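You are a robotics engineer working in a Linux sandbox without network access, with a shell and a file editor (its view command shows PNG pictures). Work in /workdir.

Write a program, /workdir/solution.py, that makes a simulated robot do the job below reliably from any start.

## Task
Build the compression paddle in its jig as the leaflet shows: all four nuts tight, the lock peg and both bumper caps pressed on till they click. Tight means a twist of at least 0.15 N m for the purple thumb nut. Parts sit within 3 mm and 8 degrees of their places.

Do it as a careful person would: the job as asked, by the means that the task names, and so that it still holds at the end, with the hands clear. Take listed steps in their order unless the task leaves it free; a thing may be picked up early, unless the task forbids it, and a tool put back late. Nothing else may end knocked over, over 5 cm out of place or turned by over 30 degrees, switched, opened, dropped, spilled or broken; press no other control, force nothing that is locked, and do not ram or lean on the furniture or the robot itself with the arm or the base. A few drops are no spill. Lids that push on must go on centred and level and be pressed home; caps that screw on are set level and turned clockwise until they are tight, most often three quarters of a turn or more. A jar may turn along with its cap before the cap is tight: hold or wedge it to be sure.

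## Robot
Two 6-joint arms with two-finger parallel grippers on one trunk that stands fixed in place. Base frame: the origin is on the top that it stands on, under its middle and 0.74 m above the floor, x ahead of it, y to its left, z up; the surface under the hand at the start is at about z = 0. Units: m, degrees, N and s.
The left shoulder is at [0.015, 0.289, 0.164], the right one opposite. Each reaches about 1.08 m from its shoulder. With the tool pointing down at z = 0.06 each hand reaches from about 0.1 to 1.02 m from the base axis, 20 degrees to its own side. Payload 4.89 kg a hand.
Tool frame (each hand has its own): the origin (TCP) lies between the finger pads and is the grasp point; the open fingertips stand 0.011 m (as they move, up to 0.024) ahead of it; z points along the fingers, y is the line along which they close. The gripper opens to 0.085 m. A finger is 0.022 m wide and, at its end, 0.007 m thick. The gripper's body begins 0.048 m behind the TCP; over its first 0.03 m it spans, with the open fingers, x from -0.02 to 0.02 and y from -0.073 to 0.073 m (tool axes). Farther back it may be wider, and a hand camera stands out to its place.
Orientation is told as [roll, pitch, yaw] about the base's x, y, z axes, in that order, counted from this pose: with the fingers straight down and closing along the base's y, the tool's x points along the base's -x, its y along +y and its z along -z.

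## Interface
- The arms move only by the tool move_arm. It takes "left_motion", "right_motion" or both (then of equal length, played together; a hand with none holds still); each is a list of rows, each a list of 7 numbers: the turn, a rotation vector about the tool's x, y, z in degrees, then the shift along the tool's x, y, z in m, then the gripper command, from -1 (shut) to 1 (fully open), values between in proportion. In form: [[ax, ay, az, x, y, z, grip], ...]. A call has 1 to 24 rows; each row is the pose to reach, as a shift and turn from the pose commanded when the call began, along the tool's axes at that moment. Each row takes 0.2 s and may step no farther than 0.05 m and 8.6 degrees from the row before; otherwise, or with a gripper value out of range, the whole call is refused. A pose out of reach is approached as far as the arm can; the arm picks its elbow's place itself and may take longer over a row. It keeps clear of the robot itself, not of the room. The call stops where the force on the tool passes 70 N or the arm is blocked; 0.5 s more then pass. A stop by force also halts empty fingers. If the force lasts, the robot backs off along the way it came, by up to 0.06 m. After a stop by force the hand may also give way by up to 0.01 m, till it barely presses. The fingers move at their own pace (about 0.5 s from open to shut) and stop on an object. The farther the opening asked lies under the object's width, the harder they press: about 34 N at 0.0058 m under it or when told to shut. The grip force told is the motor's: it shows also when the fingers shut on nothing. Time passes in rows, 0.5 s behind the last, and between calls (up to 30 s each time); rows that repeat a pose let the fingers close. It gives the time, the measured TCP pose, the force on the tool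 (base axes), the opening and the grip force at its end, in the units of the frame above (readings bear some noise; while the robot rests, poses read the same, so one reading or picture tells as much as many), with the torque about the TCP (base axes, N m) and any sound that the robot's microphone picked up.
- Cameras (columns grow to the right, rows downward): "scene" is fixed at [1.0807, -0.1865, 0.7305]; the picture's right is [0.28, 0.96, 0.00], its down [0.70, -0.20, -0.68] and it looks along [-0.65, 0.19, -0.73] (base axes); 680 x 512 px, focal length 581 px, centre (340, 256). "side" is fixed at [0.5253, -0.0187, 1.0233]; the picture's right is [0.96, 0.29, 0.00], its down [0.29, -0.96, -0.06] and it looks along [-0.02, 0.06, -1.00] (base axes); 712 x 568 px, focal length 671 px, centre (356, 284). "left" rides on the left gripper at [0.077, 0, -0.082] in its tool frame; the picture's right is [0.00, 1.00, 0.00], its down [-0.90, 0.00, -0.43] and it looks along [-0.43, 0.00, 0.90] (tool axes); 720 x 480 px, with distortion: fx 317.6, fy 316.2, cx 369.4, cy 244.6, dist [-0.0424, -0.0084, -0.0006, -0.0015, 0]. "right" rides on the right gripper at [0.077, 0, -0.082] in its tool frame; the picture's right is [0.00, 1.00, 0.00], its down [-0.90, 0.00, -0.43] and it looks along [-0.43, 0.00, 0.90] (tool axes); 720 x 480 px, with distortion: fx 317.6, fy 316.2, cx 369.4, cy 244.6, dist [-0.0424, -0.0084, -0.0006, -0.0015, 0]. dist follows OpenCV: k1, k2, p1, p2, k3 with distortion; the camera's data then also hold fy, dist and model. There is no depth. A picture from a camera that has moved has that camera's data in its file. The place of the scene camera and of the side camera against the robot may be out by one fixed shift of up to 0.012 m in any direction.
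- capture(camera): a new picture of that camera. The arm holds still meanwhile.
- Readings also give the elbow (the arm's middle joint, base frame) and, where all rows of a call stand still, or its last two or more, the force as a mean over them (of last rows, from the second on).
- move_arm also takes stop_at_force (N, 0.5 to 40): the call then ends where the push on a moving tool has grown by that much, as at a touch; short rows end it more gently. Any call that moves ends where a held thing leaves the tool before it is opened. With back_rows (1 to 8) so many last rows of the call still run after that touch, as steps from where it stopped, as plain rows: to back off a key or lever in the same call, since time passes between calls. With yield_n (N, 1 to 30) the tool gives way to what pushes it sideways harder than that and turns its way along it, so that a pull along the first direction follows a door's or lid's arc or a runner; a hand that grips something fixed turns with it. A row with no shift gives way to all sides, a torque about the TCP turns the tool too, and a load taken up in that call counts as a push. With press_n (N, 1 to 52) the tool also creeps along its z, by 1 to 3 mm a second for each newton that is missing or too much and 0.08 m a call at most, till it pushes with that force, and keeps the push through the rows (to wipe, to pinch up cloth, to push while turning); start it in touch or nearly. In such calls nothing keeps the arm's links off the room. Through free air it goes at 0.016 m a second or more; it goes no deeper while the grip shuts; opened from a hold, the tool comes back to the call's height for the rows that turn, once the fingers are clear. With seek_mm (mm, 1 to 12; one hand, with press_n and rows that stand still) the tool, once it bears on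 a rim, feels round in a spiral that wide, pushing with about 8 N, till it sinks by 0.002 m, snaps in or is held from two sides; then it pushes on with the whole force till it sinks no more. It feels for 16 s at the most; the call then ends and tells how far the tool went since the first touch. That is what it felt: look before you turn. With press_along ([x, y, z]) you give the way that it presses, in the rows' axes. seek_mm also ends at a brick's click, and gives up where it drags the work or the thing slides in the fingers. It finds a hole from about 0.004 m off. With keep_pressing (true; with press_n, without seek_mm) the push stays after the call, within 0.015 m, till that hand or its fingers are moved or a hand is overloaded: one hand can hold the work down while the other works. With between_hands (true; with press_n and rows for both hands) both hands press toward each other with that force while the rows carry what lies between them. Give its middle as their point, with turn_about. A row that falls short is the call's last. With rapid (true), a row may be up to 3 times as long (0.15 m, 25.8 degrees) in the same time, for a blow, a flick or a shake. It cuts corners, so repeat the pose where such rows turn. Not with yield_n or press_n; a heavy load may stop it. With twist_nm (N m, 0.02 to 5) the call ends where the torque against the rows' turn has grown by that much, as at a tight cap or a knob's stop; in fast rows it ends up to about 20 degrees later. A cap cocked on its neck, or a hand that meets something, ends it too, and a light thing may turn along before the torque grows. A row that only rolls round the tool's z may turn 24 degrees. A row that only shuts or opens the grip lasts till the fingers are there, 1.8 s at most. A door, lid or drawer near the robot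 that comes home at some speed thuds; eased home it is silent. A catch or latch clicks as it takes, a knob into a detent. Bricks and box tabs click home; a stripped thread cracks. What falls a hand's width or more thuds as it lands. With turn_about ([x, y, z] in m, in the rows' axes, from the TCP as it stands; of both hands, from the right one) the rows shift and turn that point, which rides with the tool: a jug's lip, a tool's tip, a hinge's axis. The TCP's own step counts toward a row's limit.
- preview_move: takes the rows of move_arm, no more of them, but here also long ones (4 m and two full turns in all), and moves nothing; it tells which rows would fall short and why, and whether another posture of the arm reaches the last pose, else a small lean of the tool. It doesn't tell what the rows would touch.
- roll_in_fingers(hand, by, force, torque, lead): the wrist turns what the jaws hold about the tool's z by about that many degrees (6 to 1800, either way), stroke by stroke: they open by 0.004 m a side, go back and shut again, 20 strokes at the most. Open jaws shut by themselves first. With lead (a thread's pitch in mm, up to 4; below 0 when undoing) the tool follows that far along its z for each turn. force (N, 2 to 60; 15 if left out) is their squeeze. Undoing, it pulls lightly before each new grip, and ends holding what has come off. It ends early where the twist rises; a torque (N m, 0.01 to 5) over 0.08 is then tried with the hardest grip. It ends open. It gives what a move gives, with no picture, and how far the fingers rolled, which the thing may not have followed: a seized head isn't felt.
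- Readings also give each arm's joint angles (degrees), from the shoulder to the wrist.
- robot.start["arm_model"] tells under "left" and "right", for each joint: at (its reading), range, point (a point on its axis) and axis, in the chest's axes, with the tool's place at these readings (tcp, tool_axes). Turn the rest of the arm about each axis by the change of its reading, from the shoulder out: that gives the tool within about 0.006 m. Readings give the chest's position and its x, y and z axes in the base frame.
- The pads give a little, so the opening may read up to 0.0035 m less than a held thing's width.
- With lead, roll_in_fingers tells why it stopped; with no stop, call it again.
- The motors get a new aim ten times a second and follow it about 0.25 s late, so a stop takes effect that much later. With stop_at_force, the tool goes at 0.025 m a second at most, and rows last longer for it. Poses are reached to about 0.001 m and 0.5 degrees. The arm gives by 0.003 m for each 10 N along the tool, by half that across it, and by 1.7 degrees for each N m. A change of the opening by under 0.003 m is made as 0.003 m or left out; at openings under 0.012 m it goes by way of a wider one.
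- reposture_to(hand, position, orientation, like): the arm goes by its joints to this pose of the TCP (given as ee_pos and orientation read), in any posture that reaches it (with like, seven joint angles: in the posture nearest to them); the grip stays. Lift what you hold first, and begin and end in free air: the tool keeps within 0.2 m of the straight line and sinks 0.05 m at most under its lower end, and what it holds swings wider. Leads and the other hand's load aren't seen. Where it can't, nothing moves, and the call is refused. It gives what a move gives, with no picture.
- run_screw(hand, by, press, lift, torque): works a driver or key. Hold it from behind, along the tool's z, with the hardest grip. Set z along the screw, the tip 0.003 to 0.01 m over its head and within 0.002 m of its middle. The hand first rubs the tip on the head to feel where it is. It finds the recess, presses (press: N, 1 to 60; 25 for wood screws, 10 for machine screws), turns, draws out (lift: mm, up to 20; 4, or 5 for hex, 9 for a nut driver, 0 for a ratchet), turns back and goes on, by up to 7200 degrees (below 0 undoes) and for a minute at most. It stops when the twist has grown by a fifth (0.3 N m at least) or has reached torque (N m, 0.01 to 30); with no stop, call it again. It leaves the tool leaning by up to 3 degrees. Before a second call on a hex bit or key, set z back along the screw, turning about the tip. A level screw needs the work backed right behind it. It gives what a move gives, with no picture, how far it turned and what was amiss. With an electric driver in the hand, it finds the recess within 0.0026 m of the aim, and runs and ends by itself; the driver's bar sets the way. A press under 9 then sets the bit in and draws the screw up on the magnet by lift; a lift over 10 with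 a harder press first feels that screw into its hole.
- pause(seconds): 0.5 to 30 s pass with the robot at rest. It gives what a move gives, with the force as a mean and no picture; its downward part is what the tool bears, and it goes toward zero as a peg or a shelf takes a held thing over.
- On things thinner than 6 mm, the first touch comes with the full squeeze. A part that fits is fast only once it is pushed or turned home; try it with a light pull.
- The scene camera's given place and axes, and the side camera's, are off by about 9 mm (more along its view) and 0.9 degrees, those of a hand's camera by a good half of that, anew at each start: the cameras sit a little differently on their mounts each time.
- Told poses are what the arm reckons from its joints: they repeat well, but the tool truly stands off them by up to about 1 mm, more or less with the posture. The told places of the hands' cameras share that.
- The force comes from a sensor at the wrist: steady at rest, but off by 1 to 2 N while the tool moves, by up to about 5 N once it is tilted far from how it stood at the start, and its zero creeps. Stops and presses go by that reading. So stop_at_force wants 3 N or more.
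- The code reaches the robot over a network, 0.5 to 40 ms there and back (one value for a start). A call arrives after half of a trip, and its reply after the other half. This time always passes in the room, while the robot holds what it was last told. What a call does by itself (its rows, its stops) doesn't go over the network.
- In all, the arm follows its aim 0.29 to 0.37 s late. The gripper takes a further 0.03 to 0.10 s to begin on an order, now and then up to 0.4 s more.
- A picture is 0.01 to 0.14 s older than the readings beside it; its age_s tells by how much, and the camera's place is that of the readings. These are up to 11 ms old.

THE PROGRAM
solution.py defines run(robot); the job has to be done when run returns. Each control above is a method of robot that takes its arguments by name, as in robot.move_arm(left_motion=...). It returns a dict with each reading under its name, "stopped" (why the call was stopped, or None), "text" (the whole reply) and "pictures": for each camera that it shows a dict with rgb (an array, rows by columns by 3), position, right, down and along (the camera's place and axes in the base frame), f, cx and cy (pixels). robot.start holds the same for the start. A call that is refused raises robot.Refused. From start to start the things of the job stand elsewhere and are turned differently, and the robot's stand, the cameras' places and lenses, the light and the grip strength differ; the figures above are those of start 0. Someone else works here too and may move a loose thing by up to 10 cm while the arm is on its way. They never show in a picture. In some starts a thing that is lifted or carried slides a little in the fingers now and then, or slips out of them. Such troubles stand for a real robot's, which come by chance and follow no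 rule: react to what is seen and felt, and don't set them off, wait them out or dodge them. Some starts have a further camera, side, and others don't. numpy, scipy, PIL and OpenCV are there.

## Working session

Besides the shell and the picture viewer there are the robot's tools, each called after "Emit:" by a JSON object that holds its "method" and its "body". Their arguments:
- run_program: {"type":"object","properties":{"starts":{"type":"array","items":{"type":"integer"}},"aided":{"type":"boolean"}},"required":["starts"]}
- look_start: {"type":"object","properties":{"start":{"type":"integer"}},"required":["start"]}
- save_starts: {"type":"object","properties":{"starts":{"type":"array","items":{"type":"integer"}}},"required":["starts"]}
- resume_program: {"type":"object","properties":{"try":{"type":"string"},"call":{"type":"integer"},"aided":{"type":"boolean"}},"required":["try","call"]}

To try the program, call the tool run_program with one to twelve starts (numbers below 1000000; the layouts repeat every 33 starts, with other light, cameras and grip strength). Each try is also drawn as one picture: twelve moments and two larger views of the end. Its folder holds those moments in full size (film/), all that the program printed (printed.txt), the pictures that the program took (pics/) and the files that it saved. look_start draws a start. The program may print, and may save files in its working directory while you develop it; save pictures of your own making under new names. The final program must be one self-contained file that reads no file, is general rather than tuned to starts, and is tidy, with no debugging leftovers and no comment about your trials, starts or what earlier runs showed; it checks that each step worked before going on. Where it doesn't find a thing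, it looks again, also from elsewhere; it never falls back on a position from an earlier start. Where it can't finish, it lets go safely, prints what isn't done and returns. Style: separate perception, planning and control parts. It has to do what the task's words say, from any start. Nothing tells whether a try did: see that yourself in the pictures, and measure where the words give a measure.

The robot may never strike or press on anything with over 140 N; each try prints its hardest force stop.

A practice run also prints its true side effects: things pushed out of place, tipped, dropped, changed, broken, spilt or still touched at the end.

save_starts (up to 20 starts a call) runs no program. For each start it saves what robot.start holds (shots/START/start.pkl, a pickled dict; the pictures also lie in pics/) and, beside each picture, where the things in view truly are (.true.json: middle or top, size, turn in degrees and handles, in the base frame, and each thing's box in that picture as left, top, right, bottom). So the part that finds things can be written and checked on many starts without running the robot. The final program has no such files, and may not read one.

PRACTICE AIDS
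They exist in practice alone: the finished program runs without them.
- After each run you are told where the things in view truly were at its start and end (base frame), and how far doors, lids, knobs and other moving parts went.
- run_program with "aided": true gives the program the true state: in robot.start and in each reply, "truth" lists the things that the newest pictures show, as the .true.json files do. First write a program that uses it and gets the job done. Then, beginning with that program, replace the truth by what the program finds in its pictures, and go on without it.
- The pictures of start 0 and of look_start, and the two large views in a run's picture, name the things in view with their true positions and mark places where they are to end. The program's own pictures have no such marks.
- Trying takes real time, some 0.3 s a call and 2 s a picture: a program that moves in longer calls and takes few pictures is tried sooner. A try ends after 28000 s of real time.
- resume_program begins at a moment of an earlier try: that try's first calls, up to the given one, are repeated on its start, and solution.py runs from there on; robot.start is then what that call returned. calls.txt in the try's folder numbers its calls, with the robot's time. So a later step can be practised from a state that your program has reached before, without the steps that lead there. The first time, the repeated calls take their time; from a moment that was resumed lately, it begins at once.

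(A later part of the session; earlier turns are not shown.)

```bash
cd /workdir; cat src/0_head.py src/a_geometry.py src/d_parts.py
```

```text
"""Builds the compression paddle in its jig, in the order of the leaflet.

Perception finds things in the hand cameras' pictures and keeps a model of the bench. Planning chooses grasps and
routes that keep the whole arm clear of that model. Control moves one hand. The job ties them together and checks
each step before it goes on.
"""
from functools import cached_property, lru_cache
from itertools import islice, product

import cv2
import numpy as np
from scipy import ndimage
from scipy.spatial import cKDTree
from scipy.spatial.transform import Rotation

# ---------------------------------------------------------------------------
# Geometry
# ---------------------------------------------------------------------------
MM = 0.001
X_AXIS, Y_AXIS, UP = np.eye(3)
FINGERS_DOWN = np.diag([-1.0, 1.0, -1.0])
SIDES = (-1, 1)


def unit(v):
    v = np.asarray(v, float)
    return v / np.linalg.norm(v, axis=-1, keepdims=True)


def wrap(degrees):
    return (degrees + 180.0) % 360.0 - 180.0


def heading(degrees):
    return np.array([np.cos(np.radians(degrees)), np.sin(np.radians(degrees)), 0.0])


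def bearing(v):
    return float(np.degrees(np.arctan2(v[1], v[0])))


def turn(axis, degrees):
    return Rotation.from_rotvec(np.asarray(axis, float) * np.radians(degrees)).as_matrix()


def flat_distance(a, b):
    return float(np.hypot(a[0] - b[0], a[1] - b[1]))


def padded(rows, value):
    return np.c_[rows, np.full(len(rows), value)]


class Pose:
    """A rigid placement: axes R (columns) and origin p."""

    def __init__(self, p=(0, 0, 0), R=None):
        self.p = np.array(p, float)
        self.R = np.eye(3) if R is None else np.array(R, float)

    @staticmethod
    def level(p, yaw=0.0):
        return Pose(p, turn(UP, yaw))

    def __matmul__(self, other):
        return Pose(self.at(other.p), self.R @ other.R)

    def at(self, points):
        return np.asarray(points, float) @ self.R.T + self.p

    def local(self, points):
        return (np.asarray(points, float) - self.p) @ self.R

    def inverse(self):
        return Pose(-self.p @ self.R, self.R.T)

    def shifted(self, shift):
        return Pose(self.p + shift, self.R)

    def raised(self, height):
        return self.shifted(UP * height)

    def at_height(self, z):
        return Pose([self.p[0], self.p[1], z], self.R)

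    def nudged(self, step):
        """Shift by step[:3] and turn by step[3:] (radians) about the origin, in the outer axes."""
        return Pose(self.p + step[:3], Rotation.from_rotvec(step[3:]).as_matrix() @ self.R)

    def angle_to(self, other):
        return float(np.degrees(Rotation.from_matrix(self.R.T @ other.R).magnitude()))

    @property
    def yaw(self):
        return bearing(self.R[:, 0])

    @property
    def tilt(self):
        return float(np.degrees(np.arccos(np.clip(self.R[2, 2], -1, 1))))


# ---------------------------------------------------------------------------
# Perception: what the things look like (mm; each stands on z = 0 of its own frame)
# ---------------------------------------------------------------------------
class Pattern:
    """A thing's look from above.

    Each zone is (colour, height, points, share that scores 0, share that scores 1); the zones' scores multiply.
    `room` holds the half sizes within which no second one is sought, `least` the lowest score of a find.
    """

    def __init__(self, zones, yaws, room, least):
        self.zones, self.yaws, self.room, self.least = zones, yaws, room, least


def patch(x, y, step=1.0):
    return np.array(list(product(*(np.linspace(a, b, int(abs(b - a) / step) + 1) for a, b in (x, y)))))


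def ring(inner, outer, y=0.0):
    points = patch((-outer, outer), (-outer, outer))
    return points[(np.hypot(*points.T) >= inner) & (np.hypot(*points.T) <= outer)] + (0, y)


def frame(x, y, width, step=1.0):
    points = patch((-x - width, x + width), (-y - width, y + width), step)
    return points[(np.abs(points[:, 0]) >= x) | (np.abs(points[:, 1]) >= y)]


def mirrored(points):
    return np.r_[points, points * (-1, 1)]


def on_leaflet(x, height):
    """The strip of the leaning sheet that lies at this height."""
    return patch(x, (-height * LEAFLET_SLANT - 2, -height * LEAFLET_SLANT + 2), 2.0)


TRAY_FLOOR = 4 * MM
TRAY = Shape(("blue", Box((-110, 110), (-140, 140), (0, 12), "skyline", 4.0, 14.0)))
TRAY_RIM = Shape(*(("blue", Box((s * 106, s * 110), (-140, 140), (8, 12))) for s in SIDES),
                 *(("blue", Box((-110, 110), (s * 136, s * 140), (8, 12))) for s in SIDES))
TRAY_PATTERN = Pattern([("blue", 12, frame(96, 126, 10, 2.0), 0.0, 1.0),
                        ("blue", 12, frame(114, 144, 10, 2.0), 0.8, 0.0)], range(0, 180, 3), (150, 180), 0.35)

LEAFLET_LEAN = 26.8
LEAFLET_SLANT = np.tan(np.radians(LEAFLET_LEAN))
SHEET = Shape(("paper", Box((-210, 210), (-297, 0), (-0.5, 0), "top", 5.0, 5.0)), spacing=10.0)
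SHEET_ON_LEAFLET = Pose(R=turn(X_AXIS, LEAFLET_LEAN - 90))
LEAFLET_PATTERN = Pattern([("grey", 12, on_leaflet((-205, 205), 12), 0.2, 1.0),
                           ("grey", 60, on_leaflet((-205, 205), 60), 0.2, 1.0),
                           ("bare", 0, patch((-205, 205), (6, 16), 2.0), 0.0, 1.0),
                           ("table", 12, mirrored(on_leaflet((218, 240), 12)), 0.0, 1.0)],
                          range(0, 360, 3), (200, 100), 0.25)


class Kind:
    """A kind of thing; `width` is what the fingers span.

    A kind with a `profile` is round about its z: it has a `radius`, is that thick over the heights of its `waist`,
    and lies on its side at `lying_tilt`.
    """

    def __init__(self, name, colour, shape, pattern, width, height, two_ended=False, profile=None, lying_tilt=90):
        self.name, self.colour, self.shape, self.pattern = name, colour, shape, pattern
        self.width, self.height, self.two_ended, self.radius = width * MM, height * MM, two_ended, None
        if profile:
            self.radius, self.surface, self.lying_tilt = self.width / 2, turned_surface(profile), lying_tilt
            self.waist = np.linspace(*(z * MM for radius, z in profile if radius == width / 2), 15)


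def round_kind(name, colour, radius, height, waist, *rims, two_ended=False):
    shape = Shape((colour, Cylinder(0, 0, radius, waist)), (colour, Cylinder(0, 0, radius - 1, (0, height), "none")),
                  *((colour, rim) for rim in rims))
    profile = [(0, 0), (radius - 1, 0), *((radius, z) for z in waist), (radius - 1, height), (0, height)]
    gap = max(1.5 * radius, 15)
    pattern = Pattern([(colour, 12, ring(0, 0.85 * radius), 0.1, 1.0), (colour, 12, ring(gap, gap + 5), 0.6, 0.0)],
                      [0], (gap, gap), 0.25)
    return Kind(name, colour, shape, pattern, 2 * radius, height, two_ended, profile)


JIG_FLOOR = 9 * MM
JIG = Kind("jig", "dark", Shape(
    ("dark", Box((-95, 95), (-93, 93), (0, 8.75), "skyline", 3.0, 5.0)),
    ("orange", Rim(0, -43, 44.7, 17, bore=False, spacing=3.0)),
    ("orange", Cylinder(0, -43, 44.7, (9, 17), "none")),
    *(("orange", Box((s * 51, s * 69), y, (9, 35), "none")) for s in SIDES for y in ((-61, -55), (-31, -25))),
    *(("orange", Box((s * 50, s * 82), (30, 84), (9, 19.5), "none")) for s in SIDES), spacing=6.0),
    Pattern([("dark", 9, patch((-85, 85), (-83, 83), 4.0), 0.2, 0.9), ("bare", 9, frame(105, 103, 8, 4.0), 0.0, 1.0),
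             ("orange", 17, ring(36, 49, -43), 0.0, 0.4)], range(0, 360, 4), (90, 90), 0.1), 186, 9)

CUP = Kind("cup", "purple", Shape(
    *(("purple", Box((s * 34, s * 70.8), (-10.9, 10.9), (18, 28), "top", 1.2)) for s in SIDES),
    *(("grey", Cylinder(s * 60, 0, 3, (28, 46), "none")) for s in SIDES),
    ("grey", Cylinder(0, 0, 40, (0, 29), "none", open_top=True)),
    ("clear", Rim(0, 0, 20.2, 3.5, spacing=2.0)), ("clear", Rim(0, 0, 18.8, 3.5, bore=False, spacing=2.0))),
    Pattern([("purple", 28, patch((42, 69), (-9, 9)), 0.2, 0.9), ("purple", 28, patch((-69, -42), (-9, 9)), 0.2, 0.9),
             ("purple", 28, ring(0, 32), 0.5, 0.0), ("purple", 28, mirrored(frame(16, 16, 6) + (60, 0)), 0.7, 0.1)],
            range(0, 180, 3), (90, 60), 0.2), 80, 28)

BLOCK = Kind("block", "grey", Shape(
    ("grey", Box((-75, 75), (-20, 20), (0, 28), "top")),
    *(("grey", Rim(s * 30, 0, 6.45, 28)) for s in SIDES),
    *(("grey", Cylinder(s * 60, 0, 3, (28, 46), "none")) for s in SIDES),
    ("grey", Cylinder(0, 0, 4, (28, 36), "none"))),
    Pattern([("grey", 28, patch((-73, 73), (-18, 18), 2.0), 0.5, 1.0), ("grey", 28, frame(79, 24, 8, 2.0), 0.7, 0.0),
             ("bare", 14, frame(88, 33, 8, 2.0), 0.0, 0.6)], range(0, 180, 3), (90, 35), 0.2), 40, 28)

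ARM_HOLES, ARM_POST = (64.75, -35.25), -68.75
ARM = Kind("side arm", "grey", Shape(
    ("grey", Box((-78.9, 78.9), (-9.05, 9.05), (0, 12), "top", 1.5)),
    *(("grey", Rim(x, 0, 3.7, 12, spacing=0.7)) for x in ARM_HOLES),
    ("grey", Cylinder(ARM_POST, 0, 4, (12, 20), "none"))),
    Pattern([("grey", 12, patch((-77, 77), (-7, 7)), 0.3, 1.0), ("grey", 12, frame(82, 12, 6), 0.5, 0.0),
             ("grey", 12, patch((83, 91), (-7, 7)), 1.3, 0.0), ("grey", 12, patch((-91, -83), (-7, 7)), 1.3, 0.0),
             ("bare", 6, frame(85, 15, 6), 0.0, 0.6)], range(0, 180, 2), (100, 15), 0.15), 18, 12, two_ended=True)

NUT = round_kind("nut", "purple", 12, 14, (0.3, 13.3), Rim(0, 0, 3.2, 14, spacing=0.7))
CAP = round_kind("cap", "teal", 8.5, 14, (0, 12.8), two_ended=True)
RED_PIN = round_kind("red pin", "red", 6, 24, (1.1, 22.8))
YELLOW_PIN = round_kind("yellow pin", "yellow", 6, 24, (1.1, 22.8))

PEG_BORE = 4.1 * MM
PEG = Kind("lock peg", "grey", Shape(
    ("steel", Cylinder(0, 0, 9, (0, 14.5))), ("steel", Cylinder(0, 0, 5, (14.5, 21.5), "sides")),
    ("steel", Cylinder(0, 0, 8, (21.5, 27.3))), ("steel", Cylinder(0, 0, 5.1, (27.3, 30), "top", 0.6))),
    Pattern([("grey", 18, ring(0, 8), 0.05, 0.6), ("grey", 18, ring(22, 27), 0.7, 0.1)], [0], (20, 20), 0.25),
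    18, 30, two_ended=True, lying_tilt=94,
    profile=[(0, 0), (9, 0), (9, 14.5), (5, 14.5), (5, 21.5), (8, 21.5), (8, 27.5), (5.3, 30), (0, 30)])

DECKS = {JIG: JIG_FLOOR, CUP: 3.5 * MM, BLOCK: 28 * MM, ARM: 12 * MM}  # where a thing dropped on these comes to rest
PARTS = {CUP: 1, BLOCK: 1, ARM: 2, NUT: 4, CAP: 2, RED_PIN: 1, YELLOW_PIN: 1, PEG: 1}
```

```bash
cd /workdir; cat src/c_view.py src/e_fit.py
```

```text
# ---------------------------------------------------------------------------
# Perception: pictures of a hand camera
# ---------------------------------------------------------------------------
def fingertip_reach(opening):
    """How far the fingertips stand ahead of the tool's origin."""
    return float(np.interp(opening, [0.0, 0.02, 0.04, 0.06, 0.085], [0.024, 0.024, 0.0225, 0.0188, 0.011]))


def gripper(opening):
    """The gripper's body and fingers in the tool's frame."""
    gap, ahead = opening / MM / 2, fingertip_reach(opening) / MM
    boxes = [Box((-20, 20), (-58 - gap / 2.8, 58 + gap / 2.8), (-80, -48)), Box((-38, 38), (-42, 42), (-140, -74))]
    for side in SIDES:
        boxes += [Box((-11, 11), (side * gap, side * (gap + 7.5)), (ahead - 38, ahead)),
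                  Box((-14, 14), (side * (gap + 4), side * (gap + 16)), (ahead - 40, ahead - 15)),
                  Box((-20, 20), (side * (gap - 1), side * (gap + 32)), (-56, ahead - 37))]
    return Shape(*(("black", box) for box in boxes))


class Lens:
    """A hand camera's place on its tool and its colour balance; both are measured during the job."""
    NOMINAL = Pose([0.077, 0, -0.082], np.c_[Y_AXIS, unit([-0.9026, 0, -0.4305]), unit([-0.4305, 0, 0.9026])])

    def __init__(self):
        self.mount, self.gain, self.calibrated = self.NOMINAL, np.ones(3), False


class View:
    """One picture, with the pose of the tool and the opening of its fingers."""

    def __init__(self, picture, tool, opening, lens):
        self.raw, self.tool, self.opening, self.lens = picture["rgb"], tool, opening, lens
        self.focal = np.array([picture["f"], picture.get("fy", picture["f"])])
        self.centre = np.array([picture["cx"], picture["cy"]])
        self.dist = np.asarray(picture.get("dist", np.zeros(5)), float)

    @property
    def camera(self):
        return self.tool @ self.lens.mount

    def distort(self, x, y):
        k1, k2, p1, p2, k3 = self.dist
        r2 = np.minimum(x * x + y * y, 2.6)
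        radial = 1 + r2 * (k1 + r2 * (k2 + r2 * k3))
        return (x * radial + 2 * p1 * x * y + p2 * (r2 + 2 * x * x),
                y * radial + 2 * p2 * x * y + p1 * (r2 + 2 * y * y))

    def project(self, points, camera=None):
        q = (camera or self.camera).local(points)
        depth = np.maximum(q[..., 2], 0.01)
        return np.stack(self.distort(q[..., 0] / depth, q[..., 1] / depth), -1) * self.focal + self.centre

    def ray(self, pixel):
        aim = (np.asarray(pixel, float) - self.centre) / self.focal
        xy = aim.copy()
        for _ in range(12):
            xy += aim - self.distort(*xy)
        return self.camera.R @ np.r_[xy, 1]

    def shows(self, point, border=8):
        hidden = gripper(self.opening).hides(self.tool.local([point]), self.lens.mount.p, 2 * MM)[0]
        return bool(self.contains(self.project(point), border)) and not hidden

    def contains(self, pixels, border=3):
        height, width = self.raw.shape[:2]
        return np.all((pixels > border) & (pixels < np.array([width, height]) - 1 - border), -1)

    def sample(self, pixels):
        """The balanced colours at these pixels."""
        where = [pixels[..., 1], pixels[..., 0]]
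        return np.stack([ndimage.map_coordinates(self.raw[..., c], where, float, order=1, mode="nearest")
                         for c in range(3)], -1) * self.lens.gain

    def silhouette(self, solids, pose):
        """The mask of the pixels that these solids cover."""
        mask = np.zeros(self.raw.shape[:2], np.uint8)
        for solid in solids:
            pixels = np.clip(self.project(pose.at(solid.corners())), -4000, 4000)
            cv2.fillConvexPoly(mask, cv2.convexHull(np.round(pixels * 16).astype(np.int32)), 1, cv2.LINE_8, 4)
        return mask

    def open_area(self, screens=()):
        """The mask of the pixels that show neither the gripper nor one of the screens (shape, pose)."""
        covered = cv2.dilate(self.silhouette(gripper(self.opening).solids, self.tool), np.ones((7, 7), np.uint8))
        for shape, pose in screens:
            covered |= self.silhouette(shape.solids, pose)
        return 1 - covered


class TopView:
    """Pictures laid onto level planes over a square of the bench, as maps of colours."""

    def __init__(self, views, centre, half, cell, screens=()):
        self.views, self.cell, self.corner = views, cell, np.asarray(centre[:2]) - half
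        steps = np.arange(int(2 * half / cell) + 1) * cell
        self.xy = np.stack(np.meshgrid(steps, steps), -1) + self.corner
        self.areas = [view.open_area(screens) for view in views]
        self.planes, self.layers = {}, {}

    def plane(self, z):
        """For each picture, the colours that it shows on the plane and how well it shows them."""
        if z not in self.planes:
            points = np.dstack([self.xy, np.full(self.xy.shape[:2], z)])
            self.planes[z] = []
            for view, area in zip(self.views, self.areas):
                pixels, sight = view.project(points).astype(np.float32), view.camera.p - points
                smooth = cv2.GaussianBlur(view.raw, (0, 0), 0.6)
                weight = (cv2.remap(area, pixels, None, cv2.INTER_NEAREST)
                          * np.maximum(sight[..., 2], 0) ** 2 / (sight ** 2).sum(-1) ** 3)
                self.planes[z].append((cv2.remap(smooth, pixels, None, cv2.INTER_LINEAR), weight.astype(np.float32)))
        return self.planes[z]

    def seen(self, z):
        return (sum(weight for _, weight in self.plane(z)) > 0).astype(np.float32)

    def layer(self, colour, z):
        """How much each cell has the colour; "bare" is the table or a tray."""
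        if colour == "bare":
            return self.layer("table", z) + self.layer("blue", z)
        if (colour, z) not in self.layers:
            total = sum(membership(colour, rgb * view.lens.gain.astype(np.float32)) * weight
                        for view, (rgb, weight) in zip(self.views, self.plane(z)))
            self.layers[colour, z] = total / (sum(weight for _, weight in self.plane(z)) + np.float32(1e-9))
        return self.layers[colour, z]

    def read(self, layer, points):
        cells = (np.atleast_2d(points)[:, :2] - self.corner) / self.cell
        return ndimage.map_coordinates(layer, [cells[:, 1], cells[:, 0]], order=1)

    def mean_over(self, layer, offsets):
        """For each cell, the layer's mean over the points at these offsets from it."""
        cells = np.round(offsets / self.cell).astype(int)
        reach = np.abs(cells).max()
        kernel = np.zeros((2 * reach + 1, 2 * reach + 1), np.float32)
        np.add.at(kernel, (cells[:, 1] + reach, cells[:, 0] + reach), 1 / len(cells))
        return cv2.filter2D(layer, -1, kernel, borderType=cv2.BORDER_CONSTANT)

    def search(self, pattern, lift=0.0, count=6):
        """The best places of a pattern, as (score, x and y, yaw)."""
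        best, best_yaw = np.zeros(self.xy.shape[:2], np.float32), np.zeros(self.xy.shape[:2])
        for yaw in pattern.yaws:
            score = 1.0
            for colour, z, points, zero, one in pattern.zones:
                mean = self.mean_over(self.layer(colour, z * MM + lift), points @ turn(UP, yaw)[:2, :2].T * MM)
                score = score * ramp(mean, zero, one)
            best_yaw[score > best] = yaw
            best = np.maximum(best, score)
        best, found = cv2.GaussianBlur(best, (0, 0), 0.7), []
        while len(found) < count and best.max() > pattern.least:
            cell = np.unravel_index(best.argmax(), best.shape)
            found.append((float(best[cell]), self.xy[cell], float(best_yaw[cell])))
            offsets = (self.xy - self.xy[cell]) @ turn(UP, best_yaw[cell])[:2, :2]
            best[np.all(np.abs(offsets) < np.array(pattern.room) * MM, -1)] = 0
        return found


# ---------------------------------------------------------------------------
# Perception: fitting a shape's edges to pictures
# ---------------------------------------------------------------------------
class Matches:
    """Model points (in the thing's frame) with the picture's edge found for each."""

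    def __init__(self, view, points, pixels, normals, weights, looked_for):
        self.view, self.points, self.pixels, self.normals = view, points, pixels, normals
        self.weights, self.looked_for = weights, looked_for

    def misfit(self, pose, camera=None):
        return ((self.view.project(pose.at(self.points), camera) - self.pixels) * self.normals).sum(1)


def edges_in_sight(view, shape, pose, border, screens):
    eye = view.camera.p
    edges, colours = shape.visible_edges(pose.local(eye))
    world = pose.at(edges.point)
    clear = view.contains(view.project(world), border)
    for screen, place in [(gripper(view.opening), view.tool), *screens]:
        clear &= ~screen.hides(place.local(world + 1.5 * MM * unit(eye - world)), place.local(eye), 0.7 * MM)
    return edges[clear], colours[clear]


def match_edges(view, shape, pose, reach, screens=()):
    """Look across each visible edge of the shape, up to `reach` pixels, for the colour step that ends its face."""
    edges, colours = edges_in_sight(view, shape, pose, reach + 4, screens)
    pixels = view.project(pose.at(edges.point))
    if not len(pixels):
        return Matches(view, edges.point, pixels, pixels, np.zeros(0), 0)
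    tangent = unit(view.project(pose.at(edges.point + 1e-4 * edges.along)) - pixels + 1e-12)
    normal = np.c_[-tangent[:, 1], tangent[:, 0]]
    outward = view.project(pose.at(edges.point + 1e-4 * edges.out)) - pixels
    normal *= np.where((normal * outward).sum(1) < 0, -1, 1)[:, None]

    step, pad = 0.5, 5
    offsets = np.arange(-int(reach / step) - pad, int(reach / step) + pad + 1) * step
    line = pixels[:, None] + offsets[None, :, None] * normal[:, None]
    profile = sum(view.sample(line + k * tangent[:, None]) for k in (-0.8, 0, 0.8)) / 3
    slope = ndimage.gaussian_filter1d(profile, 1.2, axis=1, order=1, mode="nearest") / step
    luma = slope @ LUMA
    strength = np.sqrt(luma ** 2 + 0.35 * ((slope - luma[..., None]) ** 2).sum(-1))
    inner, outer = profile[:, 1:-2 * pad + 1], profile[:, 2 * pad - 1:-1]
    belief = np.zeros(inner.shape[:2])
    for colour in set(colours):
        belief[colours == colour] = edge_belief(colour, inner[colours == colour], outer[colours == colour])
    before, here, after = (strength[:, pad + k:strength.shape[1] - pad + k] for k in (-1, 0, 1))
    score = (here >= before) * (here > after) * belief * here / (here + 8.0) * (here > 1.5)
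    score *= np.exp(-0.5 * (offsets[pad:-pad] / (0.8 * reach)) ** 2)
    rows, best = np.arange(len(score)), score.argmax(1)
    a, b, c = before[rows, best], here[rows, best], after[rows, best]
    shift = offsets[pad:-pad][best] + step * 0.5 * (a - c) / np.minimum(a - 2 * b + c, -1e-6)
    found = score[rows, best] > 0.05
    weights = belief[rows, best] * b / (b + 5.0)
    return Matches(view, edges.point[found], (pixels + shift[:, None] * normal)[found], normal[found],
                   weights[found], len(pixels))


def improve(misfit, unknowns, freedom, weights, reach):
    """Robust Gauss-Newton steps; `freedom` tells how far from zero each unknown may be."""
    residual = misfit(unknowns)
    jacobian = np.stack([(misfit(unknowns + 1e-6 * e) - residual) / 1e-6 for e in np.eye(len(unknowns))], 1)
    step = np.zeros(len(unknowns))
    for scale in np.geomspace(reach, max(0.7, reach / 3), 6):
        left = residual + jacobian @ step
        w = weights / (1 + (left / scale) ** 2) ** 2
        normal = jacobian.T @ (jacobian * w[:, None]) + np.diag(freedom ** -2)
        step -= np.linalg.solve(normal, jacobian.T @ (w * left) + (unknowns + step) * freedom ** -2)
    return unknowns + step


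class Fit:
    """A fitted pose, with the number and the share of the looked-for edge points that agree with it."""

    def __init__(self, pose, agreeing, looked_for):
        self.pose, self.agreeing, self.share = pose, agreeing, agreeing / max(looked_for, 1)


def freedom_of(x=0.0, y=0.0, z=0.0, roll=0.0, pitch=0.0, yaw=0.0):
    """How far a pose may shift (mm) and turn (degrees) in a fit."""
    return np.r_[np.array([x, y, z]) * MM, np.radians([roll, pitch, yaw])] + 1e-7


ON_SURFACE = freedom_of(x=20, y=20, yaw=15)


def fit_pose(views, shape, start, freedom=ON_SURFACE, axes=np.eye(3), reaches=(8, 5, 3, 2), screens=(), pivot=None):
    """Refine a pose by its edges, shifting it along the given axes and turning it about the pivot."""
    pivot = start.p if pivot is None else pivot

    def placed(step):
        R = Rotation.from_rotvec(axes @ step[3:]).as_matrix()
        return Pose(pivot + axes @ step[:3] + R @ (start.p - pivot), R @ start.R)

    def misfit(step):
        return np.concatenate([m.misfit(placed(step)) for m in matches])

    total = np.zeros(6)
    for reach in reaches:
        matches = [match_edges(view, shape, placed(total), reach, screens) for view in views]
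        weights = np.concatenate([m.weights for m in matches])
        if len(weights) < 8:
            return Fit(start, 0, 1)
        total = improve(misfit, total, freedom, weights, reach)
    agreeing = int(((np.abs(misfit(total)) < 1.0) & (weights > 0.15)).sum())
    return Fit(placed(total), agreeing, sum(m.looked_for for m in matches))


def calibrate(views, jig, screens=()):
    """Find the camera's true place on its tool, and the jig's pose, from pictures of the jig taken from all sides."""
    lens = views[0].lens
    freedom = np.r_[freedom_of(5, 5, 5, 1, 1, 1), freedom_of(x=20, y=20, yaw=5)]

    def misfit(step):
        mount, place = lens.NOMINAL.nudged(step[:6]), jig.nudged(step[6:])
        return np.concatenate([m.misfit(place, m.view.tool @ mount) for m in matches])

    total = np.zeros(12)
    rough = [fit_pose([view], JIG.shape, jig, freedom_of(20, 20, 10, yaw=5), reaches=(20, 12, 6, 3), screens=screens)
             for view in views]
    matches = [match_edges(view, JIG.shape, fit.pose, 2, screens) for view, fit in zip(views, rough)]
    for reach in (20, 6, 4, 2, 2):
        total = improve(misfit, total, freedom, np.concatenate([m.weights for m in matches]), reach)
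        lens.mount = lens.NOMINAL.nudged(total[:6])
        matches = [match_edges(view, JIG.shape, jig.nudged(total[6:]), max(2, reach / 2), screens) for view in views]
    return Fit(jig.nudged(total[6:]), int((np.abs(misfit(total)) < 1.0).sum()), sum(m.looked_for for m in matches))


class Blob:
    """The patch of a round part's own colour near a point, in a window of half pixels.

    The steel peg has no colour of its own: it shows that of the bench, except where it mirrors the room above.
    """

    def __init__(self, view, kind, point):
        self.view, self.kind = view, kind
        size = int(0.03 * view.focal[0] / np.linalg.norm(view.camera.p - point))
        self.corner = np.round(view.project(point)) - size
        pixels = np.stack(np.meshgrid(*[np.arange(0, 2 * size, 0.5)] * 2), -1) + self.corner
        rgb = view.sample(pixels)
        own = 1 - sum(membership(name, rgb) for name in ("table", *HUES)) if kind is PEG else membership(kind.colour, rgb)
        in_sight = ndimage.map_coordinates(view.open_area(), [pixels[..., 1], pixels[..., 0]], order=0)
        seen = ndimage.binary_opening(own * in_sight > 0.5, iterations=2)
        labels, _ = ndimage.label(ndimage.binary_dilation(seen, iterations=max(1, size // 12)))
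        central = labels[seen & (np.linalg.norm(pixels - self.corner - size, axis=-1) < 0.4 * size)]
        self.mask = ndimage.binary_fill_holes(seen & (labels == np.bincount(central, minlength=1).argmax()))
        self.sight = view.ray(pixels[self.mask].mean(0) if self.mask.any() else self.corner + size)

    def at_height(self, z):
        """The point at this height that is seen in the patch's middle."""
        eye = self.view.camera.p
        return eye + self.sight * (z - eye[2]) / self.sight[2]

    def expected(self, pose):
        """The points of the part that belong to its patch, and the pixels that each stands for."""
        points, normals, areas = self.kind.surface
        eye = pose.local(self.view.camera.p)
        sight = unit(eye - points)
        facing = (normals * sight).sum(1)
        shown = facing > 0
        if self.kind is PEG:
            bore = (points[:, 2] < MM) & (np.hypot(points[:, 0], points[:, 1]) < PEG_BORE)
            shown &= bore | ((2 * facing[:, None] * normals - sight) @ pose.R[2] > -0.15)
            shown &= ~PEG.shape.hides(points + 0.3 * MM * normals, eye)
        world = pose.at(points[shown])
        depth = self.view.camera.local(world)[:, 2]
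        scale = self.view.focal.prod() * np.linalg.norm(world - self.view.camera.p, axis=1) / depth ** 3
        return world, (areas[:, 0] * facing)[shown] * scale

    def match(self, pose):
        """Slide a pose level onto the patch; the fit's share is the overlap of the two."""
        world, areas = self.expected(pose)
        middle = np.average(world, 0, areas)
        shift = self.at_height(middle[2]) - middle
        cells = 2 * (self.view.project(world + shift) - self.corner)
        common = areas @ ndimage.map_coordinates(self.mask, cells.T[::-1], float, order=1)
        return Fit(pose.shifted(shift), common, areas.sum() + self.mask.sum() / 4 - common)
```

```bash
cd /workdir; cat src/f_bench.py src/g_arm.py
```

```text
# ---------------------------------------------------------------------------
# Perception: finding the things, and the model of the bench
# ---------------------------------------------------------------------------
LEAST_SHARE, LEAST_OVERLAP = 0.5, 0.64
NEUTRALS = ("dark", "grey")
SMALL_SHIFT = freedom_of(x=0.5, y=0.5, yaw=0.4)


class Part:
    """One thing where it was last seen; `quality` tells, from 0 to 1, how well it was recognised."""

    def __init__(self, kind, pose, quality=1.0):
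        self.kind, self.pose, self.quality = kind, pose, quality

    @property
    def centre(self):
        return self.pose.at([0, 0, self.kind.height / 2])

    @property
    def bottom(self):
        return self.pose.at(self.kind.shape.corners)[:, 2].min()

    @property
    def upright(self):
        return self.pose.tilt < 30

    @property
    def lying(self):
        return 30 <= self.pose.tilt < 150

    @property
    def screen(self):
        return self.kind.shape, self.pose

    def overlaps(self, other):
        return (flat_distance(self.centre, other.centre) < 0.8 * self.kind.width
                or self.covers(other.centre, [other.kind.colour]))

    def covers(self, xy, colours):
        """Whether a piece in one of these colours lies over the spot."""
        start = self.pose.local([[xy[0], xy[1], -0.01]])
        return any(piece.blocks(start, UP[None] @ self.pose.R, 4 * MM)[0] for name, piece in self.kind.shape.pieces
                   if name in colours and not isinstance(piece, Rim))


def resting(kind, xy, floor, yaw, tilt=0):
    """The pose of a part on the floor with its middle over xy, and its top tilted toward `yaw`."""
    part = Part(kind, Pose(R=turn(UP, yaw) @ turn(Y_AXIS, tilt)))
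    return part.pose.shifted(np.r_[xy[:2] - part.centre[:2], floor - part.bottom])


def best_views(views, point, count):
    """The pictures that show the point best."""
    def rank(view):
        sight = view.camera.p - point
        return (sight @ sight) ** 2 / max(sight[2], 1e-3)
    shown = [view for view in views if view.shows(point)]
    return sorted(shown, key=rank)[:count]


def best_fit(fits):
    return max(fits, key=lambda fit: fit.share)


def attitudes(blob, floor):
    """A round part's ways to rest on this floor, each matched to its patch of colour."""
    kind = blob.kind

    def match(yaw, tilt):
        return blob.match(resting(kind, blob.at_height(floor + kind.radius), floor, yaw, tilt))

    rough = best_fit(match(yaw, kind.lying_tilt) for yaw in range(0, 360 if kind is PEG else 180, 12))
    lying = best_fit(match(bearing(rough.pose.R[:, 2]) + yaw, kind.lying_tilt) for yaw in range(-8, 9, 2))
    return [match(0, 0), lying] + ([match(0, 180)] if kind is PEG else [])


def bore_first(part, views):
    """The pose of a cap, turned so that its foot is the end with the dark bore."""
    def steepness(view):
        return unit(view.camera.p - part.centre) @ part.pose.R[:, 2]

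    view = max(views, key=lambda view: abs(steepness(view)))
    top_seen = steepness(view) > 0
    inner, outer = (view.sample(view.project(part.pose.at(padded(points * MM, top_seen * part.kind.height)))).mean()
                    for points in (ring(0, 2), ring(5, 6.5)))
    if (inner < 0.7 * outer) == top_seen:
        return part.pose @ Pose(UP * part.kind.height, turn(X_AXIS, 180))
    return part.pose


def fit_resting(part, views, reaches, screens):
    """Slide and turn a part on its floor till its edges agree with the pictures."""
    fit = fit_pose(views, part.kind.shape, part.pose, reaches=reaches, screens=screens, pivot=part.centre)
    if part.kind is CAP:
        fit.pose = bore_first(Part(CAP, fit.pose), views)
    return fit


class Bench:
    """What is known of the table and the things on it. `built` holds the jig and the parts in it, by name."""

    def __init__(self):
        self.leaflet = self.table = None
        self.trays, self.loose, self.built = [], [], {}
        self.clutter = np.zeros((0, 3))

    @property
    def jig(self):
        return self.built[JIG.name].pose

    @property
    def parts(self):
        """All things that take up room; of the glints that look like the peg, only the likeliest counts."""
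        doubtful = sorted((part for part in self.loose if part.kind is PEG), key=lambda part: part.quality)[:-1]
        return [part for part in self.loose if part not in doubtful] + list(self.built.values())

    @property
    def screens(self):
        return [(SHEET, self.leaflet @ SHEET_ON_LEAFLET)] if self.leaflet else []

    def screens_round(self, part):
        """The things that may hide this part."""
        near = [other for other in self.parts if other is not part and flat_distance(other.centre, part.centre) < 0.2]
        return self.screens + [other.screen for other in near]

    def wanted(self, kind):
        return PARTS[kind] - sum(part.kind is kind for part in self.built.values())

    def on_table(self, xy, margin=0.0):
        return cv2.pointPolygonTest(self.table, (float(xy[0]), float(xy[1])), True) > margin

    def floor(self, xy):
        """The height at which a small part would rest on this spot."""
        inside = any(np.all(np.abs(tray.local([xy[0], xy[1], 0])[:2]) < (0.108, 0.138)) for tray in self.trays)
        return max([inside * TRAY_FLOOR] + [part.pose.p[2] + DECKS[part.kind] for part in self.built.values()
                                            if part.kind in DECKS and part.covers(xy, NEUTRALS)])

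    def find_jig(self, views, centre, half):
        for _, xy, yaw in TopView(views, centre, half, 4 * MM).search(JIG.pattern, count=1):
            self.built[JIG.name] = Part(JIG, Pose.level((*xy, 0), yaw))

    def follow_jig(self, views):
        """Where the jig is seen to have moved, move all that is built with it."""
        screens = self.screens_round(self.built[JIG.name])
        if fit_pose(views, JIG.shape, self.jig, SMALL_SHIFT, reaches=(2,), screens=screens).share > LEAST_SHARE:
            return
        for _, xy, yaw in TopView(views, self.jig.p, 0.25, 4 * MM).search(JIG.pattern, count=1):
            fit = fit_pose(views, JIG.shape, Pose.level((*xy, 0), yaw), reaches=(12, 6, 3, 2), screens=self.screens)
            if fit.share > LEAST_SHARE:
                motion = fit.pose @ self.jig.inverse()
                for part in self.built.values():
                    part.pose = motion @ part.pose

    def find_leaflet(self, views, centre, half):
        for _, xy, yaw in TopView(views, centre, half, 4 * MM).search(LEAFLET_PATTERN, count=1):
            fit = fit_pose(views, SHEET, Pose.level((*xy, 0), yaw) @ SHEET_ON_LEAFLET, reaches=(10, 6, 4, 3))
            self.leaflet = fit.pose @ SHEET_ON_LEAFLET.inverse()

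    def find_furnishings(self, views, centre, half):
        """Find the table's outline, the trays, and any large pink heap."""
        top = TopView(views, centre, half, 4 * MM, self.screens)
        bare = ndimage.binary_opening(top.layer("bare", 0.0) > 0.7, iterations=5)
        labels, _ = ndimage.label(ndimage.binary_dilation(bare, iterations=6))
        largest = labels == 1 + np.argmax(np.bincount(labels.ravel())[1:])
        self.table = cv2.convexHull(top.xy[bare & largest].astype(np.float32))
        self.trays = [fit_pose(views, TRAY, Pose.level((*xy, 0), yaw), screens=self.screens).pose
                      for _, xy, yaw in top.search(TRAY_PATTERN, count=2)]
        heaps = [(z, ndimage.binary_opening(top.layer("purple", z) > 0.7, iterations=6)) for z in (0.03, 0.06, 0.09)]
        self.clutter = np.concatenate([np.insert(top.xy[::3, ::3][heap[::3, ::3]], 2, z, 1) for z, heap in heaps])

    def update(self, views, centre, half):
        """Bring the loose parts up to date round the centre; returns those that were seen."""
        top = TopView(views, centre, half, 1.5 * MM if half < 0.2 else 2 * MM, self.screens)
        self.loose = [old for old in self.loose if self.wanted(old.kind) and not self.vacated(top, old)]
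        seen = []
        for kind in filter(self.wanted, PARTS):
            for part in self.detect(views, top, kind):
                twins = [old for old in self.loose if old.kind is kind and old.overlaps(part)]
                if kind.radius or all(part.quality > 0.6 * old.quality for old in twins):
                    self.loose = [old for old in self.loose if old not in twins] + [part]
                    seen.append(part)
        return [part for part in seen if part in self.loose]

    def sharpen(self, part, views):
        """Fit a loose part to close pictures; tells whether they show its edges where they were."""
        if part.kind is PEG and not part.upright:
            return False
        fit = fit_resting(part, views, (4, 3, 2), self.screens_round(part))
        found = fit.share > LEAST_SHARE and fit.agreeing > 25
        if found:
            part.pose = fit.pose
        return found

    def detect(self, views, top, kind):
        others = list(self.built.values()) + [part for part in self.loose if part.kind.width > 1.5 * kind.width
                                              or part.kind is ARM and kind is PEG]
        found = []
        for score, xy, yaw in top.search(kind.pattern, 2 * MM, 24 if kind is PEG else 10):
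            best = best_views(views, np.r_[xy, kind.height], 2)
            if not best or not self.lies_in_the_open(top, kind, xy):
                continue
            fit = self.settle_round(best, kind, xy) if kind.radius else self.settle_long(best, kind, xy, yaw)
            part = Part(kind, fit.pose, score * fit.share)
            taken = any(other.covers(part.centre, NEUTRALS if kind is PEG else [kind.colour]) for other in others)
            if fit.share > (LEAST_OVERLAP if kind is PEG else LEAST_SHARE) and not taken:
                found += [] if any(part.overlaps(other) for other in found) else [part]
        return found

    def settle_long(self, views, kind, xy, yaw):
        """Turn the find of a pattern into a fitted pose."""
        return best_fit(fit_resting(Part(kind, resting(kind, xy, self.floor(xy), yaw + flip)), views, (8, 5, 3, 2),
                                    self.screens) for flip in ((0, 180) if kind.two_ended else (0,)))

    def settle_round(self, views, kind, xy):
        """Find how a round part rests, and on which of the floors along the line of sight."""
        blob = Blob(views[0], kind, np.r_[xy, 0.016])
        spots = [blob.at_height(z + kind.radius) for z in np.arange(0, 0.055, 2 * MM)]
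        floors = {floor for spot in spots if abs((floor := self.floor(spot)) + kind.radius - spot[2]) < 1.1 * MM}
        fits = [fit for floor in floors or [self.floor(xy)] for fit in attitudes(blob, floor)]
        if kind is PEG:
            return best_fit(fits)
        return best_fit(fit_resting(Part(kind, fit.pose), views, (4, 3, 2), self.screens) for fit in fits)

    def lies_in_the_open(self, top, kind, xy):
        """A part lies on the table, in front of the leaflet; a small one has bare ground round it, or the jig."""
        x, y, _ = self.leaflet.local([xy[0], xy[1], 0])
        if not self.on_table(xy, -0.01) or np.hypot(*xy) < 0.065 or abs(x) < 0.215 and y < 0.003:
            return False
        if not kind.radius or kind is not PEG and flat_distance(xy, self.jig.p) < 0.14:
            return True
        return top.read(top.layer("bare", 2 * MM), xy + ring(20, 28) * MM).mean() > 0.3

    def vacated(self, top, part):
        middle = part.centre[:2] + ring(0, 4) * MM
        if part.kind is CUP:
            middle = np.concatenate([middle + s * 0.05 * part.pose.R[:2, 0] for s in SIDES])
        return top.read(top.layer("bare", round(part.centre[2] + 0.004, 2)), middle).mean() > 0.85

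    def refit(self, name, views, screens=()):
        """Bring the pose of the jig, or of a part in it, up to date; tells whether the pictures show it there."""
        part = self.built[name]
        fit = fit_pose(views, part.kind.shape, part.pose, SMALL_SHIFT, reaches=(4, 3, 2),
                       screens=self.screens_round(part) + list(screens))
        found = fit.share > LEAST_SHARE and fit.agreeing > 30
        if found:
            part.pose = fit.pose
        return found


# ---------------------------------------------------------------------------
# Planning: an arm's reach, and the room that it needs
# ---------------------------------------------------------------------------
FULL_OPENING = 0.085
ROLL_LIMIT = 168.0


class Linkage:
    """One arm in its elbow-up posture; the tool hangs beyond the wrist, unless that is `flipped`."""

    def __init__(self, start, side):
        model = start["arm_model"][side]
        point = np.array(model["point"]) + start["chest position"]
        tcp, across = np.array(model["tcp"]) + start["chest position"], np.array(model["axis"][1])
        self.sign = 1 if side == "left" else -1
        self.base, self.ranges = point[0], np.array(model["range"])
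        self.shoulder_offset, self.elbow_offset, self.wrist_offset = (
            abs((point[i] - point[0]) @ across) for i in (1, 3, 5))
        self.upper, self.fore = (np.linalg.norm(np.cross(point[b] - point[a], across)) for a, b in ((1, 3), (3, 4)))
        self.wrist = abs((point[6] - point[5]) @ np.array(model["axis"][5]))
        self.tool = abs((tcp - point[5]) @ np.array(model["axis"][6]))
        self.flipped = start[f"{side}_joint angles"][5] < 0

    def posture(self, position, pointing):
        return Posture(self, np.asarray(position, float), np.asarray(pointing, float))

    def roll(self, pose):
        """How far the last joint stands from the middle of its range."""
        rest = self.posture(pose.p, pose.R[:, 2]).rest_axes
        return bearing(rest.T @ pose.R[:, 0])

    def pose(self, position, pointing, roll):
        return Pose(position, self.posture(position, pointing).rest_axes @ turn(UP, roll))

    def line(self, start, goal, pace, turn_pace):
        """Poses along a straight line, with the tool turned the way that keeps the last joint in its range."""
        rolls = self.roll(start), self.roll(goal)

        def between(share):
            return self.pose(start.p + share * (goal.p - start.p),
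                             unit(start.R[:, 2] + share * (goal.R[:, 2] - start.R[:, 2])),
                             rolls[0] + share * (rolls[1] - rolls[0]))

        fine = [between(share) for share in np.linspace(0, 1, 13)]
        sharpest = 12 * max(a.angle_to(b) for a, b in zip(fine, fine[1:]))
        count = max(1, int(np.ceil(max(np.linalg.norm(goal.p - start.p) / pace, sharpest / turn_pace))))
        return [between(i / count) for i in range(1, count + 1)]

    def parked(self):
        """High over its own shoulder, leaning away from the bench."""
        ahead = heading(-self.sign * 14)
        inward = -self.sign * np.cross(UP, ahead)
        return self.pose(self.base * (1, 1, 0) + 0.22 * ahead + self.wrist_offset * inward + 0.56 * UP, -UP, 0)


class Posture:
    """Where an arm's joints are while its tool is at a position and points a given way."""

    def __init__(self, arm, position, pointing):
        self.arm, self.pointing = arm, pointing
        self.hub = position - arm.tool * pointing
        radius = flat_distance(self.hub, arm.base)
        self.swing = bearing(self.hub - arm.base) + arm.sign * np.degrees(np.arcsin(min(1, arm.wrist_offset / radius)))
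        ahead, left = heading(self.swing), heading(self.swing + 90)
        self.inward = -arm.sign * left
        self.outward = unit(np.cross(pointing, left))
        self.rest_axes = np.c_[-self.outward, np.cross(self.outward, pointing), pointing]
        self.wrist = self.hub + (1 if arm.flipped else -1) * arm.wrist * self.outward
        out, up = (self.wrist - arm.base) @ ahead, self.wrist[2] - arm.base[2]
        span = np.hypot(out, up)
        self.bend, lift = (float(np.degrees(np.arccos(np.clip(cosine, -1, 1)))) for cosine in (
            (span ** 2 - arm.upper ** 2 - arm.fore ** 2) / (2 * arm.upper * arm.fore),
            (span ** 2 + arm.upper ** 2 - arm.fore ** 2) / (2 * arm.upper * span)))
        self.lean = 90 - np.degrees(np.arctan2(up, out)) - lift
        self.elbow = arm.base + arm.upper * (turn(left, self.lean) @ UP)
        self.reachable = radius > arm.wrist_offset + 0.05 and out > 0.02 and 18 < self.bend < 156.5

    def joints(self, roll):
        """The seven joint readings of this posture."""
        arm = self.arm
        drop = np.degrees(np.arctan2(self.outward[2], self.outward @ heading(self.swing)))
        sideways = np.degrees(np.arccos(self.pointing @ self.inward))
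        return [-arm.sign * self.swing, self.lean, 0.0, self.bend, self.lean + self.bend + drop, sideways,
                -arm.sign * roll]

    def allows(self, roll):
        joints = np.array(self.joints(roll))[[0, 1, 4, 5]]
        low, high = self.arm.ranges[[0, 1, 4, 5]].T
        return self.reachable and abs(roll) <= ROLL_LIMIT and bool(np.all((joints > low + 4) & (joints < high - 4)))

    def links(self):
        """Capsules (end, end, radius) round the links, from the foot to the flange."""
        arm, inward = self.arm, self.inward
        shoulder, forearm = arm.shoulder_offset * inward, arm.elbow_offset * inward
        wrist_end = self.wrist - arm.wrist_offset * inward
        return [(arm.base * (1, 1, 0), arm.base + 0.02 * UP, 0.070),
                (arm.base, arm.base + 1.1 * shoulder, 0.062),
                (arm.base + shoulder, self.elbow + shoulder, 0.058),
                (self.elbow + forearm, self.elbow + 1.1 * shoulder, 0.060),
                (self.elbow + forearm, wrist_end + forearm, 0.042),
                (wrist_end - 0.012 * inward, self.wrist, 0.044),
                (self.wrist - 0.015 * self.outward, self.hub, 0.044),
                (self.hub - 0.015 * self.pointing, self.hub + (arm.tool - 0.115) * self.pointing, 0.044)]
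```

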